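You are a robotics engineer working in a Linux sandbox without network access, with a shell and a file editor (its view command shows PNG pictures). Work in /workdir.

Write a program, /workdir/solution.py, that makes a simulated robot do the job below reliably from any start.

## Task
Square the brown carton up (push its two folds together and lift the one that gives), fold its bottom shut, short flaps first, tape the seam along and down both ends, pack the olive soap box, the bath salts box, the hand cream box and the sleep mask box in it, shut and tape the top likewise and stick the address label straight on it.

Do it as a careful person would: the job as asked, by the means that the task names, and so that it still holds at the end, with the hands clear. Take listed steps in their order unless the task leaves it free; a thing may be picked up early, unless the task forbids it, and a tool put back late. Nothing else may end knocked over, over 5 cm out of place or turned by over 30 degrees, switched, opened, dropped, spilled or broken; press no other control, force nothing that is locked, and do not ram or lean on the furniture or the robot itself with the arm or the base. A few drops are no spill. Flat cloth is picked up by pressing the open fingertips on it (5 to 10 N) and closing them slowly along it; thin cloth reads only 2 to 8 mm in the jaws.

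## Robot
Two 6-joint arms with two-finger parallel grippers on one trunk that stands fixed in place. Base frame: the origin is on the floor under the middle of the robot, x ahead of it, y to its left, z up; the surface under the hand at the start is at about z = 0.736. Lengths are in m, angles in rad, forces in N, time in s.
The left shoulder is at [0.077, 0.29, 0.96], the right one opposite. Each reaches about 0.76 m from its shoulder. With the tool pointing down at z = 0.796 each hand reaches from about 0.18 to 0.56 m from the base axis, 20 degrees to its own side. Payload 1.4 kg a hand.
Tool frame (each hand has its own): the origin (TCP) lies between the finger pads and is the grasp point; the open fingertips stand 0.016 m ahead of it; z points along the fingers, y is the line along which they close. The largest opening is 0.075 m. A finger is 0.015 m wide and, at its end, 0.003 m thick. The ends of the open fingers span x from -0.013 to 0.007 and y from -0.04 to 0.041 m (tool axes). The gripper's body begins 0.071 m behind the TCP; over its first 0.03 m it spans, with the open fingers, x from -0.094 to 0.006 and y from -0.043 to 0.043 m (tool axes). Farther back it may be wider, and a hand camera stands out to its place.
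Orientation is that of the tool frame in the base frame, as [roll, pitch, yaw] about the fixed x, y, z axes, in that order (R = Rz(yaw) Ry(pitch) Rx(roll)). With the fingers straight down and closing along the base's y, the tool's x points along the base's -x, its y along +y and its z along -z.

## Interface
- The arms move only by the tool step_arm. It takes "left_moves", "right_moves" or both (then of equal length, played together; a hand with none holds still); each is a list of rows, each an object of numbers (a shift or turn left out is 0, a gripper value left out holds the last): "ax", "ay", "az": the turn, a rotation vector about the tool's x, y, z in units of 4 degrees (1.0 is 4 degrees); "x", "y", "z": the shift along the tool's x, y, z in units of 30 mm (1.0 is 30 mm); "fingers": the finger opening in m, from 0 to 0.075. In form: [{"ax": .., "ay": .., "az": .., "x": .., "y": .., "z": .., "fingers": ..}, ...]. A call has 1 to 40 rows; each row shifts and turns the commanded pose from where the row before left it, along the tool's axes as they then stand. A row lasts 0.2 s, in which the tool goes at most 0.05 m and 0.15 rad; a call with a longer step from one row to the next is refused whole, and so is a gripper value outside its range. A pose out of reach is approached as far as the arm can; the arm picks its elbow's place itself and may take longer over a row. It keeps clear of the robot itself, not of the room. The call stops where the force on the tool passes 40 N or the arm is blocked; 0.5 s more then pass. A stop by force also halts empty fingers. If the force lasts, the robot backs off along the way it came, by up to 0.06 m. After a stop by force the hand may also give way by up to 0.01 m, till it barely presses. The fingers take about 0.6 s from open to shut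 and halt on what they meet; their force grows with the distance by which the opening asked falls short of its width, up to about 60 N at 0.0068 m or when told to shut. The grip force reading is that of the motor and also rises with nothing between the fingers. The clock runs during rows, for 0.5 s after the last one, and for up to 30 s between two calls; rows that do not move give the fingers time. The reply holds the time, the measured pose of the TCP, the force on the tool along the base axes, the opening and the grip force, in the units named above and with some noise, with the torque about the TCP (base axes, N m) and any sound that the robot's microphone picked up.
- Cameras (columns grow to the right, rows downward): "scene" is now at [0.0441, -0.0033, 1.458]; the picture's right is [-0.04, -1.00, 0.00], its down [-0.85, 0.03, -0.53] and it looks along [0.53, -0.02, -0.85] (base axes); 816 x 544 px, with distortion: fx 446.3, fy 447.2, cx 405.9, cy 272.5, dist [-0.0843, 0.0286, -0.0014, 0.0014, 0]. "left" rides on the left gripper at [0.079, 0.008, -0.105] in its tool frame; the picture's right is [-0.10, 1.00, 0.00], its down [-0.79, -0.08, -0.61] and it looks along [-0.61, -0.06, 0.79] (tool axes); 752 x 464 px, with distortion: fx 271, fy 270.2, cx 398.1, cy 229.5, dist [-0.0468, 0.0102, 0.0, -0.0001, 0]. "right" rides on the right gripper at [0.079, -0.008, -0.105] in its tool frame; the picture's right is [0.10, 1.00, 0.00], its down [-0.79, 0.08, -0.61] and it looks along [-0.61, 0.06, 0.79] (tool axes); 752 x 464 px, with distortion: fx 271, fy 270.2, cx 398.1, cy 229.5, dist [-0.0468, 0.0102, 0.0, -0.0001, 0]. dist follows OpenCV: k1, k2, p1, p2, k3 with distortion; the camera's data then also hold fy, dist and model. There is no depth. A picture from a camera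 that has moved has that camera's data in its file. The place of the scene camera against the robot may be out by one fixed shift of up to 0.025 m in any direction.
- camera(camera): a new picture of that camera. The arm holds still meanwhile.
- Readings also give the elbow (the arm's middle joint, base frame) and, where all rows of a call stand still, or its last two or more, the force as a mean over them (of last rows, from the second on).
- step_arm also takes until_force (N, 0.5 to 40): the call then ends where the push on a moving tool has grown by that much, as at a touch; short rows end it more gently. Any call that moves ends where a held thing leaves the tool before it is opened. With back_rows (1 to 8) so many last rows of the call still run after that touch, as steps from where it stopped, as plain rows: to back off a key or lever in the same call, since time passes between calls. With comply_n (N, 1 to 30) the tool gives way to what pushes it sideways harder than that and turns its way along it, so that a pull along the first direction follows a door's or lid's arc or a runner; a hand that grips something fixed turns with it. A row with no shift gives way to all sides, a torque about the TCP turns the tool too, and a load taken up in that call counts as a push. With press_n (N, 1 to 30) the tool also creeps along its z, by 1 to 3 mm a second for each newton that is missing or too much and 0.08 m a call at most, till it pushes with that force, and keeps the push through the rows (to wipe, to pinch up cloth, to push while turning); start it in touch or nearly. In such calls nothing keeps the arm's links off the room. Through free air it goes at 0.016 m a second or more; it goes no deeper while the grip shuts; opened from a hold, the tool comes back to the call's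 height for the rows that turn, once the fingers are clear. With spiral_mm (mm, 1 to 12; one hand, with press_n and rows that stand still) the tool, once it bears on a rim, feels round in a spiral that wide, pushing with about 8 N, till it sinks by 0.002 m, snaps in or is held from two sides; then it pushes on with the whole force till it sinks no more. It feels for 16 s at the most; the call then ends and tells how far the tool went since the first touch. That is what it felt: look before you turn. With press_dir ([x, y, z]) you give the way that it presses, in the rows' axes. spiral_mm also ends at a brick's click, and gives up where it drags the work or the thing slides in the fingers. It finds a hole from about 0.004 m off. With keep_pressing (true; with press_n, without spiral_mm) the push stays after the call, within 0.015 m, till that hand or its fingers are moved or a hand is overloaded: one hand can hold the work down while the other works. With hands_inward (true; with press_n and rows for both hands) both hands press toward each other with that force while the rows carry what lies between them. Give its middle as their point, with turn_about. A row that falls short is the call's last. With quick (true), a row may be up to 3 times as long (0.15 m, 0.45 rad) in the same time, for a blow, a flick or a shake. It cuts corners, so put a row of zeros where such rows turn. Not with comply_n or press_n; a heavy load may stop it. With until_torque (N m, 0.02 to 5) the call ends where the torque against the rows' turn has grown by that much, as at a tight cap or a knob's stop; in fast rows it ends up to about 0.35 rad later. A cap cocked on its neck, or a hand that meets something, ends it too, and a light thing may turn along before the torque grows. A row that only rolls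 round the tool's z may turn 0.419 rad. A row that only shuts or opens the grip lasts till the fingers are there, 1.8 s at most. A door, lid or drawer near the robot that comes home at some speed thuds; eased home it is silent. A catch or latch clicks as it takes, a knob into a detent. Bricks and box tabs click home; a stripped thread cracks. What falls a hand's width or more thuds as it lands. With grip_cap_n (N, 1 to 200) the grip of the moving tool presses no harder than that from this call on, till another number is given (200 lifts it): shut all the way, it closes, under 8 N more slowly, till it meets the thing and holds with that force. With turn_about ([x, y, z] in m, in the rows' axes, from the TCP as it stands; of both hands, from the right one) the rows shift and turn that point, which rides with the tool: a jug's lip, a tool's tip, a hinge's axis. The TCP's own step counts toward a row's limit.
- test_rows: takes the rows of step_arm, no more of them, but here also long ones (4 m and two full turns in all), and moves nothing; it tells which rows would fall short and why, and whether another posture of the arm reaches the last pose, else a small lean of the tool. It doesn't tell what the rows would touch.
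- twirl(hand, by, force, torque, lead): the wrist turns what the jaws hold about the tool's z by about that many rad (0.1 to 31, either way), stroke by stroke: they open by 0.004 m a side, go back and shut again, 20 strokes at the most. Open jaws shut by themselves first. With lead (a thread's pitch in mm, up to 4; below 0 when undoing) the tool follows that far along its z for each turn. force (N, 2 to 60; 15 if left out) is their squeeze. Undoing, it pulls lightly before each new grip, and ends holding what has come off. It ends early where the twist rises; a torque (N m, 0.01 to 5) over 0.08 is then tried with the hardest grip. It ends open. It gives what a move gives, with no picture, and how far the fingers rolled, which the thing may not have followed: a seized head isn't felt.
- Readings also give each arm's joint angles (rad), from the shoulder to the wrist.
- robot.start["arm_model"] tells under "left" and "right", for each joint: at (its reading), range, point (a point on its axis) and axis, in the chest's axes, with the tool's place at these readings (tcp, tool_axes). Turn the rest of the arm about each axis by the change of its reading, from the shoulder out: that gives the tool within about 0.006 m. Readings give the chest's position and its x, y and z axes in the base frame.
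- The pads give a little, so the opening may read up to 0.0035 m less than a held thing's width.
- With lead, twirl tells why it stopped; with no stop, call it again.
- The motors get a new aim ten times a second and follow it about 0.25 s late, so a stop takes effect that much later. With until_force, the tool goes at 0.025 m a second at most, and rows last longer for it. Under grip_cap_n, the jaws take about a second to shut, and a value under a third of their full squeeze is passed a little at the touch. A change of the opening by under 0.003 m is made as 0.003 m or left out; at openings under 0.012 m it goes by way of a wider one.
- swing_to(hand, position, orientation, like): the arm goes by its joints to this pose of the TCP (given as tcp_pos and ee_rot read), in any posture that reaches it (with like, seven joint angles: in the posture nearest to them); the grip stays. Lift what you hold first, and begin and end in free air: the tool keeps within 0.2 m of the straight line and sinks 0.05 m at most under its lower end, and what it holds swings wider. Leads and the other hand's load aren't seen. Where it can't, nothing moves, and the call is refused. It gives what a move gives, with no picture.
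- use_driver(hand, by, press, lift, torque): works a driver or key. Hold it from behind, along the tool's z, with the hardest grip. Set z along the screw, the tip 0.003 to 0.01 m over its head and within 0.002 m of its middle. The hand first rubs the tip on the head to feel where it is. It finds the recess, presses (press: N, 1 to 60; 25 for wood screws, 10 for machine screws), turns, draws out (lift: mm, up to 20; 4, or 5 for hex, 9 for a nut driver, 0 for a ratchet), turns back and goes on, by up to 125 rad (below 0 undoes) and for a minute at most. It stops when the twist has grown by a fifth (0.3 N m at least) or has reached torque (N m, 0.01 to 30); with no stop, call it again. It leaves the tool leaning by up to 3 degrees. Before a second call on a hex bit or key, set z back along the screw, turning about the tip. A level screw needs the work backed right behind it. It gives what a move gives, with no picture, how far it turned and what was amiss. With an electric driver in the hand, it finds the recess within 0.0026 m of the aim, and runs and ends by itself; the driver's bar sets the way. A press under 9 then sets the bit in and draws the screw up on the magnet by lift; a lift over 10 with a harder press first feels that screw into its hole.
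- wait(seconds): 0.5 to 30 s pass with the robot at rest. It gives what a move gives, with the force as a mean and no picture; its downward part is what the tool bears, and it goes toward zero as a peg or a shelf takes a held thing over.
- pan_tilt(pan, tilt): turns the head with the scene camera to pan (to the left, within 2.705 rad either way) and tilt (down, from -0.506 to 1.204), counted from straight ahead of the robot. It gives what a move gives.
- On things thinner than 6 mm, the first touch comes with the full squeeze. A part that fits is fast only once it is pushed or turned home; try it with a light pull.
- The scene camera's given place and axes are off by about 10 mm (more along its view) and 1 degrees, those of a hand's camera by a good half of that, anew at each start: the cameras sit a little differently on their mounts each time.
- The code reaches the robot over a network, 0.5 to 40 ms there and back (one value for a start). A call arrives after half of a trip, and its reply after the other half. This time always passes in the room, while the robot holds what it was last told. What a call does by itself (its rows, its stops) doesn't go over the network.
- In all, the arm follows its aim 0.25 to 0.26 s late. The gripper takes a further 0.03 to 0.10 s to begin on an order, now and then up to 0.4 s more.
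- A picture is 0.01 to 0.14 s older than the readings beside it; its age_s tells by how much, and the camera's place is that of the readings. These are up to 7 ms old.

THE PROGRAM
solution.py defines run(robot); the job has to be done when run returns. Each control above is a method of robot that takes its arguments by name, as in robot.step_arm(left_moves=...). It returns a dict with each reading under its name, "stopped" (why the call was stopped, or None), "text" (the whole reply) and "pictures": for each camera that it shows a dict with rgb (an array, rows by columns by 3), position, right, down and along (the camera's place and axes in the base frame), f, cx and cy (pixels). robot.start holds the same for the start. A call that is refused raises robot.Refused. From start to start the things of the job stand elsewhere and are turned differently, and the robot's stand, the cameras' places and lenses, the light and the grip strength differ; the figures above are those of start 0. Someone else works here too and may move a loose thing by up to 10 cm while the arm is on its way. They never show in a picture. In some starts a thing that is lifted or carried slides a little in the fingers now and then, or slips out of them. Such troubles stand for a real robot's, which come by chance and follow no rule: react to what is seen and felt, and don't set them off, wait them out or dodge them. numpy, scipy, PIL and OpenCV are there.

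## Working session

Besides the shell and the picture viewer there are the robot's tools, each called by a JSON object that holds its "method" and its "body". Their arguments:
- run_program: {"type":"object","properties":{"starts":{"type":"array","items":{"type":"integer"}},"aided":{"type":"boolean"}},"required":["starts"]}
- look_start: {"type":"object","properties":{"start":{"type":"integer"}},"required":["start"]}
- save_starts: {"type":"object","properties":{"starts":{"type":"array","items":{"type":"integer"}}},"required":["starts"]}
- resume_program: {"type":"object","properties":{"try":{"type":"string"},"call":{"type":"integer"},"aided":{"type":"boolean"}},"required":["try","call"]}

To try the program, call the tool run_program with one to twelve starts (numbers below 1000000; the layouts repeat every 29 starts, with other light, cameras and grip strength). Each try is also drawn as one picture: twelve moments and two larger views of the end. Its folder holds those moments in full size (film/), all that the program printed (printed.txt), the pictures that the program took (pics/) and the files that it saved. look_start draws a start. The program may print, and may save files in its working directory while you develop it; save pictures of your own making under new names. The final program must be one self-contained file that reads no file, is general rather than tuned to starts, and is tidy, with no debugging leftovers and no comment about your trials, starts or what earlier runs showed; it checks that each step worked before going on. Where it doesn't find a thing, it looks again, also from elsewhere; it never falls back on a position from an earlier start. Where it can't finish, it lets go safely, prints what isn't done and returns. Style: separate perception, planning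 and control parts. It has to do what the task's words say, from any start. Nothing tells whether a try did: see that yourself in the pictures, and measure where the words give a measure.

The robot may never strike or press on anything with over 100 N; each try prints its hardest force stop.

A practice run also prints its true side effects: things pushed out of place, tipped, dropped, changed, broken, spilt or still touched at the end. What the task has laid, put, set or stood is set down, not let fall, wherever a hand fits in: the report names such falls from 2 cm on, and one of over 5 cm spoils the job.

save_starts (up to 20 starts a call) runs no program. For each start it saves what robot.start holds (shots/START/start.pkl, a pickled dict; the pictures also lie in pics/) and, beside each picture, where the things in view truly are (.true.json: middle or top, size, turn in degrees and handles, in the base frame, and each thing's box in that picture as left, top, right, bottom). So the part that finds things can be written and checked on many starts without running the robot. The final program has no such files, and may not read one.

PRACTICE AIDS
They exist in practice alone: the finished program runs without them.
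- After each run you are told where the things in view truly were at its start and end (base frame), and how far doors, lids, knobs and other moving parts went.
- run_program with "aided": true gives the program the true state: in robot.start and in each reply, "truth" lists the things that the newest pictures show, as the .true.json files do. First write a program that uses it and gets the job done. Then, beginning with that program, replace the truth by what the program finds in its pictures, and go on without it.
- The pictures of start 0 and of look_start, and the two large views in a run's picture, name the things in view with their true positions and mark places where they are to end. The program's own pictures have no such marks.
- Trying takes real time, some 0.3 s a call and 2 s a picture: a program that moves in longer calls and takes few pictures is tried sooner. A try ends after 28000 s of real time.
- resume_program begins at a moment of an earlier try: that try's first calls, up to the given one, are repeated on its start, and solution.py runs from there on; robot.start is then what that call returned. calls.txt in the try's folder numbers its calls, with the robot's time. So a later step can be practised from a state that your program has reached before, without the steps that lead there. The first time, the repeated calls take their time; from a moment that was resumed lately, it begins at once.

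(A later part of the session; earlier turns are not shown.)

View /workdir/tmp/m1.png

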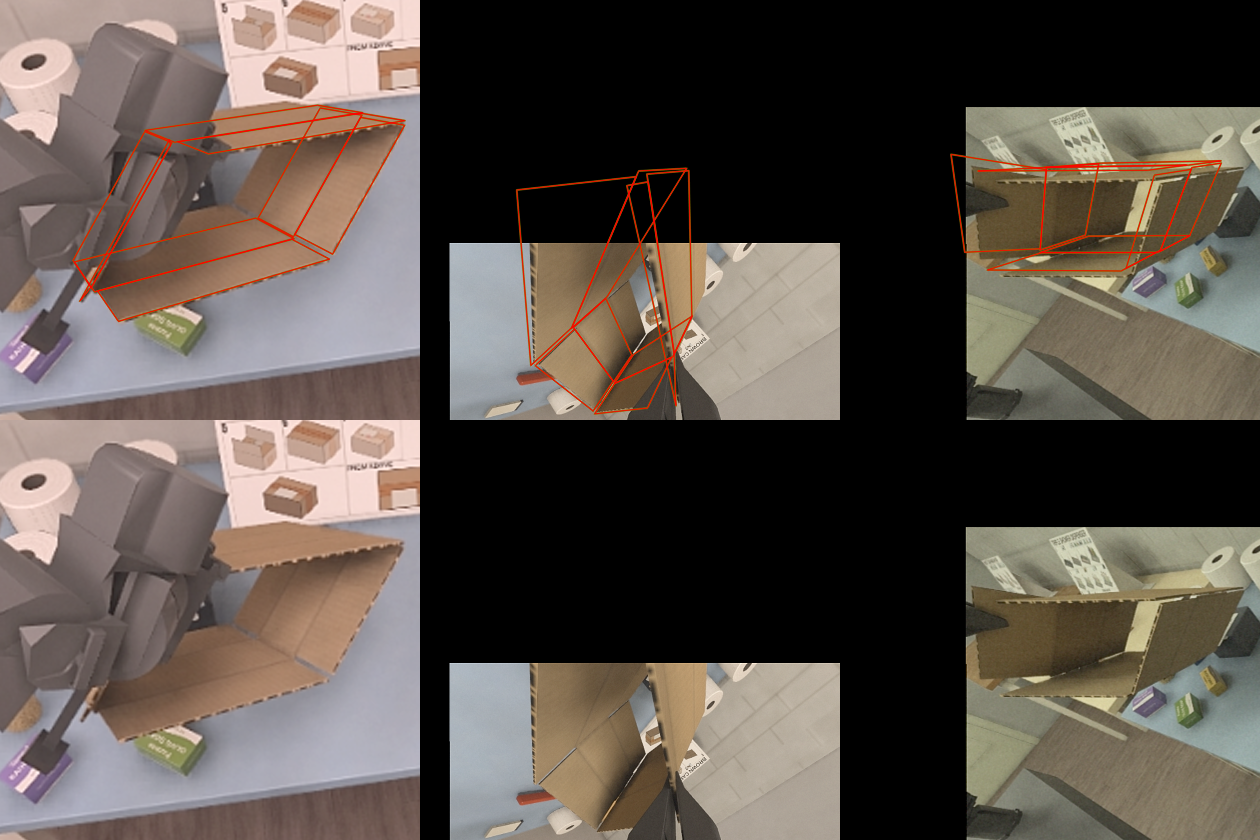

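View /workdir/tmp/m0.png

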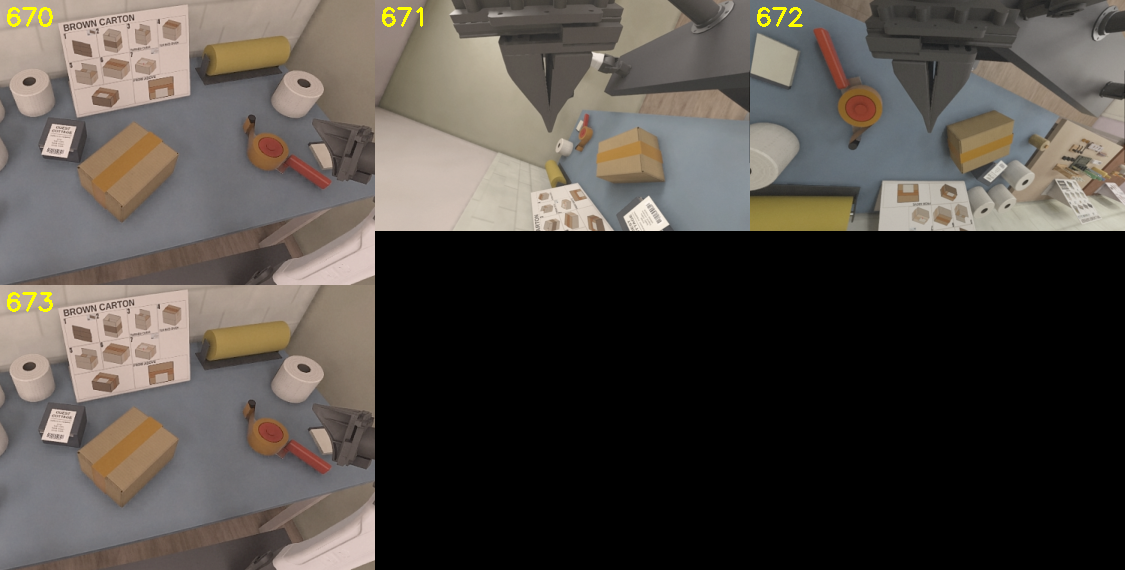

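```bash
cd /workdir && wc -l src/*
```

```text
   321 src/00_base.py
   142 src/05_things.py
   248 src/10_control.py
   159 src/20_pictures.py
   147 src/30_calib.py
   190 src/35_outlines.py
   185 src/40_carton.py
    82 src/45_senses.py
   126 src/50_plan.py
   194 src/55_rehearse.py
   731 src/60_moves.py
    97 src/70_perform.py
   360 src/80_job.py
  2982 total
```

```bash
cd /workdir && cat src/80_job.py
```

```text
# ======================================================================================
# The job
# ======================================================================================

ASIDE = {"left": (vec(0.18, 0.52, 1.0), tool(55, 10)), "right": (vec(0.17, -0.55, 1.0), tool(-60, 10))}
ROUGH_TABLE_HEIGHT = 0.736
ATTEMPTS = 8
SQUEEZES = ((0.0027, 0.002, (22, 27)), (0.0033, 0.001, (22, 28)), (0.002, 0.003, (22, 28, 33)))    # how deep each hand pushes, and how hard


class Bench:
    """What is known of the things on the table, and looking for them."""

    righted = False

    def __init__(self, rig, senses):
        self.rig, self.senses = rig, senses
        self.table = self.carton = self.gun = self.gun_home = self.label = self.label_hold = None
        self.goods, self.packed = {}, {}

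    def things(self, *but):
        if self.carton is None:
            return []
        named = {name: [box] for name, box in self.goods.items()}
        named["carton"] = [self.carton.bounds()]
        named["gun"] = within_frame(self.gun, GUN_BOXES)
        named["label"] = within_frame(self.label, [FEEDER]) + [(self.label, LABEL_HALF)]
        return [box for name, boxes in named.items() if name not in but for box in boxes]

    def space(self, *but):
        return Space(self.rig, self.table, self.things(*but))

    def rest(self):
        for hand in HANDS:
            go(self.rig, self.table, self.things("carton") + self.carton.panels(), hand, self.rig.arm[hand].joints(WATCH[hand]), 0.0)

    def tour(self, hand, *stops):
        """Views by a hand's camera from some lists of joint angles."""
        views = []
        for pending in stops:
            while pending:
                goal = pending.pop(int(np.abs(pending - self.rig.joints(hand)).sum(1).argmin()))
                with suppress(Unfinished):
                    go(self.rig, self.table, self.things(), hand, goal, margins=[0.05])
                    views.append(self.rig.look(hand))
        go(self.rig, self.table, self.things(), hand, self.rig.arm[hand].joints(ASIDE[hand]), margins=(0.05, 0.03))
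        return views

    def survey(self):
        """Look at the table with all cameras, calibrate the robot on the flat carton, and find the things."""
        rig, senses = self.rig, self.senses
        for hand in HANDS:
            rig.anchor(hand)
        rig.sweep(fingers=dict.fromkeys(HANDS, OPEN), **{hand: [rig.arm[hand].joints(ASIDE[hand])] for hand in HANDS})
        rig.turn_head(-0.2, 1.0)
        first = [Picture(rig.look(), plan_grid(0.01, ROUGH_TABLE_HEIGHT)[25:55, 50:130].reshape(-1, 3))]
        self.table = senses.table = Table(first[0], ROUGH_TABLE_HEIGHT)
        flat = found(find_flat_carton(first[0], self.table), "flat carton")
        self.table.carve(first, [(flat, FLAT_HALF + 0.008)])
        goods = [point for name in GOODS for point in spot_goods(name, first, self.table)[:1]]
        beside = {"left": np.median(goods or [flat[0] + 0.35 * Y], 0), "right": (find_gun(first, self.table) or shifted(flat, -0.3 * Y))[0]}
        views = [first[0].view]
        for hand in HANDS:
            space = Space(rig, self.table, [])
            views += self.tour(hand, space.viewpoints(hand, flat[0], 8), space.viewpoints(hand, beside[hand], 3, (0.3, 0.4)))
        views.append(rig.look())
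        flat = senses.calibrate(views, flat)
        self.table = senses.table = Table(senses.picture(views[-1]), flat[0][2])
        pictures = [senses.picture(view) for view in views]
        senses.usual = {camera: np.median([picture.base for picture in pictures if picture.view.name == camera], 0) for camera in CAMERAS}
        self.goods = {name: found(find_goods(name, pictures, self.table), name) for name in GOODS}
        self.gun = self.gun_home = found(find_gun(pictures, self.table), "tape gun")
        self.label = found(find_label(pictures, self.table), "label")
        self.carton = lying(flat, rad(2))
        self.table.carve(pictures, self.things("carton") + within_frame(self.gun, [GUN_ROOM])
                         + [(flat, FLAT_HALF), (self.label, LABEL_HALF + 0.03 * UP)])
        self.rest()

    def find(self, name, finder, places):
        """What finder(pictures) gives; if that is nothing, the hands' cameras look at some places from elsewhere."""
        self.rest()
        pictures = self.senses.pictures()
        thing = finder(pictures)
        for hand in HANDS:
            if thing is None:
                views = self.tour(hand, *(self.space().viewpoints(hand, point, 2, (0.28, 0.42), 0.05) for point in places))
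                pictures += map(self.senses.picture, views + [self.rig.look()])
                thing = finder(pictures)
                self.rest()
        return found(thing, name)

    def find_carton(self, expected):
        self.carton, guesses = expected, [expected] + ways_to_rest(expected, self.table.height, self.righted)
        self.carton = self.find("carton", lambda pictures: find_carton(self.senses.sights(pictures), guesses, doubts_at_rest), [expected.pose[0]])

    def find_gun(self, expected):
        self.gun = expected
        self.gun = self.find("tape gun", partial(find_gun, table=self.table), [expected[0]])

    def find_box(self, name, expected):
        """Find one of the goods that is not yet packed, on the table or in the carton; if it has moved, from close by."""
        self.goods[name] = known = expected, self.goods[name][1]
        places = [expected[0], self.carton.pose[0]]

        def finder(pictures):
            close = len(pictures) > len(CAMERAS)
            box = find_goods(name, pictures, self.table, known, tumbled=close)
            self.goods[name] = box or known
            places[0] = self.goods[name][0][0]
            return box if close or box and apart(box[0], expected)[0] < 0.012 else None

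        self.goods[name] = box = self.find(name, finder, places)
        if self.carton.shut(LOWER) and (np.abs(local(self.carton.pose, box[0][0])) < (LONG / 2, SHORT / 2, 1.0)).all():
            self.packed[name] = within_frame(invert(self.carton.pose), [self.goods.pop(name)])[0]

    def find_all(self):
        """Find the things anew: any of them may have been moved."""
        self.find_carton(self.carton)
        untouched = self.gun is self.gun_home
        self.find_gun(self.gun)
        self.gun_home = self.gun if untouched else self.gun_home
        for name, (pose, _) in list(self.goods.items()):
            self.find_box(name, pose)
        if not self.label_hold:
            self.label = self.find("label", partial(find_label, table=self.table), [self.label[0]])


def merit(plan, wanted):
    """0 for a plan with the room wanted, and less by what it lacks; what is to follow may have a little less."""
    return min(plan.ease(with_following=False) - wanted, 0) + min(plan.ease() - wanted + TIGHT, 0)


def both_ways(box):
    return [((box[0][0], box[0][1] @ rot_z(half)), box[1]) for half in (0, np.pi)]


class Job(Bench):
    """The steps of the job. Each goes on from how the things are, and raises Unfinished unless it sees that it is done."""

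    attempt, hints = 0, ()

    # ---- Planning and making room

    def wanted_room(self):
        return TIGHT * (0.6 + self.attempt % 2)

    def plan(self, handled, *manoeuvres, attempts=2):
        return best_plan(self.space(*handled), manoeuvres, attempts, self.wanted_room(), self.hints)

    def perform(self, plan):
        if plan.ease(with_following=False) < -TIGHT * (1 + self.attempt / 2):
            raise Unfinished("the arms have no room for it")
        do, self.hints = Performance(self.rig, self.senses, plan), plan.hints()
        try:
            return plan.manoeuvre(do)
        except Unfinished:
            do.let_go()
            raise

    def arrange(self, handled, *groups):
        """A plan from the first of some groups of manoeuvres that has room enough, for which the goods and the gun are moved if need be."""
        loose, options = tuple(name for name in ("gun", *self.goods) if name not in handled), []
        for manoeuvres, ignored in itertools.product(filter(None, groups), dict.fromkeys([(), tuple(self.goods), loose])):
            plan = self.plan([*handled, *ignored], *manoeuvres, attempts=3 + self.attempt)
            options.append((merit(plan, self.wanted_room()) - TIGHT / 3 * len(options), plan, ignored))
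            if max(option[0] for option in options) >= -TIGHT / 3 * len(options):
                break
        _, plan, ignored = max(options, key=lambda option: option[0])

        def ease_with(boxes):
            return plan.within(Space(self.rig, self.table, plan.space.things + boxes)).ease() - min(plan.ease(), TIGHT)

        for name in ignored:
            if ease_with(within_frame(self.gun, GUN_BOXES) if name == "gun" else [self.goods[name]]) < -0.001:
                (self.lay_gun_ready if name == "gun" else partial(self.lay_box_aside, name))(
                    lambda boxes: ease_with([(pose, half + 0.01) for pose, half in boxes]) > -0.001)
        return plan.within(self.space(*handled))

    def work_on_carton(self, manoeuvre, *handled, most_shifts=1):
        """Perform a manoeuvre on the carton, after shifting that to a better place if need be."""
        for shifts_left in range(most_shifts, -1, -1):
            direct = partial(manoeuvre, carton=self.carton)
            plan = self.arrange(["carton", *handled], [direct], shifts_left and shifts(self.carton, manoeuvre))
            if plan.manoeuvre is direct:
                return self.perform(plan)
            self.find_carton(self.perform(plan))

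    def move_gun(self, *goals):
        self.find_gun(self.perform(self.plan(["gun"], *(partial(move_gun, gun=self.gun, goal=goal) for goal in goals))))

    def ease_of_taking(self, gun):
        return Plan(self.space("gun", "carton"), lambda do: take_gun(do, gun, taping_grip(do))).ease()

    def lay_gun_ready(self, harmless=lambda boxes: True):
        """Lay the gun out of the way and, if it can be, so that it can be taken for taping."""
        def places(wish):
            return self.space("gun").free_places(wish, (0.06, 0.06, 0.3), GUN_BALLS, GUN_FEET, 0.012)

        ready = (gun for gun in places((vec(0.46, -0.58, self.gun[0][2]), rot_z(rad(40))))
                 if all(self.ease_of_taking(swung(gun, gun[0], yaw * UP)) > TIGHT for yaw in (-0.08, 0.08)))
        goals = (gun for gun in itertools.chain(ready, places(self.gun)) if harmless(within_frame(gun, GUN_BOXES)))
        self.move_gun(*itertools.islice(goals, 5))

    def neighbours(self, name):
        return [box for other, box in self.goods.items() if other != name]

    def lay_box(self, name, wish, suits):
        """Lay one of the goods near a point, in a place for which suits(box) holds."""
        def takings():
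            return [dict(hand=hand, name=name, box=box) for box in both_ways(self.goods[name]) for hand in self.hands_for(box[0][0])]

        def moving():
            return self.plan(["carton", *self.goods], *(partial(move_box, **taking, goal=goal, around=self.carton.panels() + self.neighbours(name))
                                                        for pair in goals for taking in takings() for goal, _ in pair), attempts=1)

        (middle, _), half = self.goods[name]
        places = (pose for spread, margin in (((0.08, 0.08, 2.0), 0.02), ((0.08, 0.2, 2.0), 0.012), ((0.1, 0.5, 2.0), 0.01)) for pose in
                  self.space(name).free_places((vec(*wish, middle[2]), np.eye(3)), spread, filling(half, 0.012), CORNERS[::2] * half, margin))
        goals = list(itertools.islice((both_ways((pose, half)) for pose in places if any(map(suits, both_ways((pose, half))))), 4))
        plan = moving()
        if plan.ease() < 0:
            drawing = self.plan([name], *(partial(draw_box, **taking) for taking in takings()), attempts=3)
            if drawing.ease() > plan.ease():
                self.find_box(name, self.perform(drawing))
                plan = moving()
        self.find_box(name, self.perform(plan))

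    def lay_box_aside(self, name, harmless):
        """Lay one of the goods out of the way, where it can easily be taken."""
        space, around = self.space("carton", *self.goods), self.carton.panels() + self.neighbours(name)
        self.lay_box(name, (0.36, 0.25), lambda box: any(
            Plan(space, lambda do: pick_box(do, hand, name, box, box_grip(do, box[1], -30, -10, 20), around)).ease() > 0
            for hand in self.hands_for(box[0][0])) and harmless([box]))

    def hands_for(self, point):
        """The hands that reach a point on the table with ease, or else the nearer one."""
        distances = {hand: norm((point - self.rig.arm[hand].shoulder)[:2]) for hand in HANDS}
        return [hand for hand in HANDS if distances[hand] < max(0.52, min(distances.values()) + 0.03)]

    # ---- The steps

    def square_up(self):
        if not self.carton.stands() and self.carton.angle < rad(17):
            *depths, forces = SQUEEZES[self.attempt % len(SQUEEZES)]
            self.find_carton(self.work_on_carton(partial(open_up, depths=dict(zip(HANDS, depths)), forces=forces)))
            if self.carton.angle < rad(17):
                raise Unfinished("it has stayed flat")
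        if not self.carton.stands():
            self.find_carton(self.work_on_carton(stand_up))
        if not self.carton.stands():
            raise Unfinished("it does not stand")

    def fold(self):
        """Fold the upper flaps so far that they can be pressed shut."""
        def folded(walls, degrees):
            return self.carton.flaps[UPPER, list(walls)].min() > rad(degrees) and abs(self.carton.angle - SQUARE) < rad(8)

        tallest = max((2 * half[2] for _, half in self.packed.values()), default=0.0)
        deepest = min(90 + deg(np.arcsin(min((2 * SHORT_HINGE - BOARD - tallest) / FLAP, 1.0))), DEEPEST)
        for manoeuvre, walls, degrees in ((tuck, [LEFT], 50), (fold, range(4), 28)):
            if not folded(walls, degrees):
                self.find_carton(self.work_on_carton(partial(manoeuvre, deepest=deepest)))
            if not folded(walls, degrees):
                raise Unfinished("the flaps have sprung back")

    def taped(self):
        shares = tape_shares(self.senses.pictures(), self.carton) if self.carton.shut(UPPER) else []
        return min((share for share in shares if share is not None), default=0.0) >= 0.7

    def seal(self):
        if self.taped():
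            return
        if self.ease_of_taking(self.gun) < TIGHT / 2:
            self.lay_gun_ready()
        self.fold()
        self.find_carton(self.work_on_carton(partial(tape, gun=self.gun), "gun"))
        if not self.taped():
            raise Unfinished("the tape does not hold all the way")

    def turn_over(self):
        height, halves = self.table.height, [self.goods[name][1] for name in GOODS]
        if self.carton.stands() and self.carton.shut(UPPER):
            self.find_carton(self.work_on_carton(partial(lay_down, height=height)))
        if not self.carton.stands():
            self.righted = True
            self.find_carton(self.perform(self.plan(["carton"], *(
                partial(set_upright, carton=self.carton, height=height, following=partial(try_packing, halves=halves, hand=hand))
                for hand in HANDS), attempts=1)))
        if not (self.carton.stands() and self.carton.shut(LOWER)):
            raise Unfinished("it does not stand on its bottom")

    def pack(self, name):
        """Pack one of the goods; first the carton or the box is moved, if no hand can both take it and put it in."""
        def packing(hand, box):
            return partial(pack, carton=self.carton, hand=hand, name=name, box=box, packed=packed, loose=self.neighbours(name))

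        packed, handled = list(self.packed.values()), ["carton", *self.goods]
        for moves_left in (2, 1, 0) * (name in self.goods):
            box = self.goods[name]
            trials = [partial(try_packing, halves=[box[1]], hand=hand, packed=packed) for hand in HANDS]
            trial = self.plan(["carton"], *(partial(one, carton=self.carton) for one in trials))
            taker, enough, self.hints = trial.manoeuvre.keywords["hand"], min(trial.ease(), TIGHT) - 0.002, trial.chosen
            plan = self.plan(handled, *(packing(hand, one) for hand in self.hands_for(box[0][0]) for one in both_ways(box)), attempts=1)
            if plan.ease() > max(enough, 0) or not moves_left:
                self.packed[name] = self.perform(plan)
                del self.goods[name]
                return self.find_carton(self.carton)
            if trial.ease() > 0 or moves_left == 1:
                space = self.space(*handled)
                self.lay_box(name, (0.38, 0.2 if taker == "left" else -0.02), lambda box: taker in self.hands_for(box[0][0])
                             and Plan(space, packing(taker, box), trial.chosen).ease() > enough)
            else:
                self.find_carton(self.perform(self.plan(["carton"], *(shift for one in trials for shift in shifts(self.carton, one)))))

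    def stick_label(self):
        if not self.label_hold:
            self.label_hold = self.work_on_carton(partial(take_label, label=self.label), "label")
        if self.rig.load["left"].source:
            self.work_on_carton(partial(lay_label, hold=self.label_hold), most_shifts=0)
        self.find_carton(self.carton)
        goal = compose(self.carton.pose, LABEL_SPOT)
        label = self.find("label on the carton", partial(fit_label, guess=goal, spread=(0.015, 0.015, 0.0005, 0.1)), [goal[0]])
        self.work_on_carton(partial(smooth_label, label=label), most_shifts=0)
        self.rest()
        if apart(label, goal)[1] > rad(8):
            print("The label is not straight.")

    def return_gun(self):
        self.move_gun(self.gun_home)
        near(self.gun, self.gun_home, "tape gun")

    def steps(self):
        return [("finding the things", self.survey), ("squaring the carton up", self.square_up),
                ("shutting and taping the bottom", self.seal), ("turning the carton over", self.turn_over),
                *(("packing the " + name, partial(self.pack, name)) for name in GOODS),
                ("shutting and taping the top", self.seal), ("sticking the label on", self.stick_label),
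                ("putting the tape gun back", self.return_gun)]

    def carry_out(self, name, step):
        """Try a step until it is done; gives whether it is."""
        for self.attempt in range(ATTEMPTS):
            try:
                if self.attempt and self.carton:
                    self.find_all()
                step()
                return True
            except Unfinished as trouble:
                print("Trouble with %s: %s." % (name, trouble))
        return False


def run(robot):
    rig = Rig(robot)
    job = Job(rig, Senses(rig))
    undone = list(itertools.dropwhile(lambda step: job.carry_out(*step), job.steps()))
    if len(undone) > 1 and job.gun is not job.gun_home and job.carry_out(*undone[-1]):
        undone.pop()
    print("Not done: %s." % ", ".join(name for name, _ in undone) if undone else "All done.")
```

```bash
cd /workdir && cat src/45_senses.py
```

```text
# ======================================================================================
# Perception: looking at the work
# ======================================================================================

CAMERAS = ("scene",) + HANDS


def near(seen, expected, name):
    """A pose that was seen, unless the thing has been moved."""
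    if np.max(np.divide(apart(found(seen, name), expected), (0.035, 0.3))) > 1:
        raise Unfinished("the %s is not where it was" % name)
    return seen


def doubts_at_rest(carton):
    rigid = carton.shut(LOWER) or carton.flaps[UPPER, LEFT] > 0.9
    untouched = carton.shut(LOWER) & (carton.flaps[UPPER] == 0)
    return doubts(angle=1.2 if rigid else 6, flaps=8 * ~untouched if carton.stands() and not carton.shut(UPPER) else 2)


class Senses:
    """Takes pictures and finds in them how a thing differs from what is expected of it."""

    def __init__(self, rig):
        self.rig, self.table, self.usual = rig, None, {}

    def picture(self, view):
        return Picture(view, self.table.bare, self.usual.get(view.name))

    def pictures(self, *cameras):
        cameras = cameras or [camera for camera in CAMERAS if camera == "scene" or not len(self.rig.load[camera].balls)]
        return [self.picture(self.rig.look(camera)) for camera in cameras]

    def sights(self, pictures):
        return [CartonSight(picture, self.table) for picture in pictures]

    def lags(self, expected):
        """Where the hands are, less where they were aimed."""
        return {hand: self.rig.lag(hand) for hand in expected}

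    def carton(self, expected):
        """The carton on the table."""
        sights = self.sights(self.pictures())
        carton = fit_carton(sights, expected, doubts_at_rest(expected))
        near(carton.wall(NEAR) if agreement(sights, carton) > 0.45 else None, expected.wall(NEAR), "carton")
        return carton

    def hanging(self, expected):
        """The carton as it hangs by its left flap."""
        sights = self.sights(self.pictures())
        carton = fit_carton(sights, expected, doubts(0.006, 0.006, 6, 6, 10, (1, 1, 1, 6)), lambda carton: carton.flap(LEFT))
        return found(carton if agreement(sights, carton) > 0.5 else None, "carton in the hand")

    def gun(self, expected):
        return near(find_gun(self.pictures("scene", "right"), self.table), expected, "tape gun")

    def gun_grip(self, expected):
        return found(find_gun_grip(self.pictures(*CAMERAS), self.rig.pose("right"), expected), "tape gun in the hand")

    def box(self, expected, name, half, hand):
        return near(found(find_goods(name, self.pictures("scene", hand), self.table, (expected, half), False), name)[0], expected, name)

    def label(self, expected):
        return near(fit_label(self.pictures("scene", "left"), expected, (0.008, 0.008, 0.0005, 0.08)), expected, "label")

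    def calibrate(self, views, flat):
        """Find the robot's errors from views of the flat carton, and give that's true pose."""
        own = [[view for view in views if view.name == hand] for hand in HANDS]
        tips = [(mine[0], pixels) for mine, pixels in zip(own, map(find_fingertips, own)) if pixels is not None]
        for reaches in ((50, 50, 35, 20, 10, 5, 3, 3), (10, 5, 3, 3)):
            sightings = [pair for pair in ((view, sight_flat_carton(view, flat, reaches)) for view in views) if pair[1]]
            if min(sum(view.name == hand for view, _ in sightings) for hand in HANDS) < 4:
                raise Unfinished("the hands' cameras do not see the flat carton")
            flat, misfit = calibrate(self.rig, flat, sightings, tips)
            for view in views:
                self.rig.correct(view)
        self.rig.aim = {hand: self.rig.pose(hand) for hand in HANDS}
        if misfit > 6:
            raise Unfinished("the views of the flat carton do not agree")
        return flat
```

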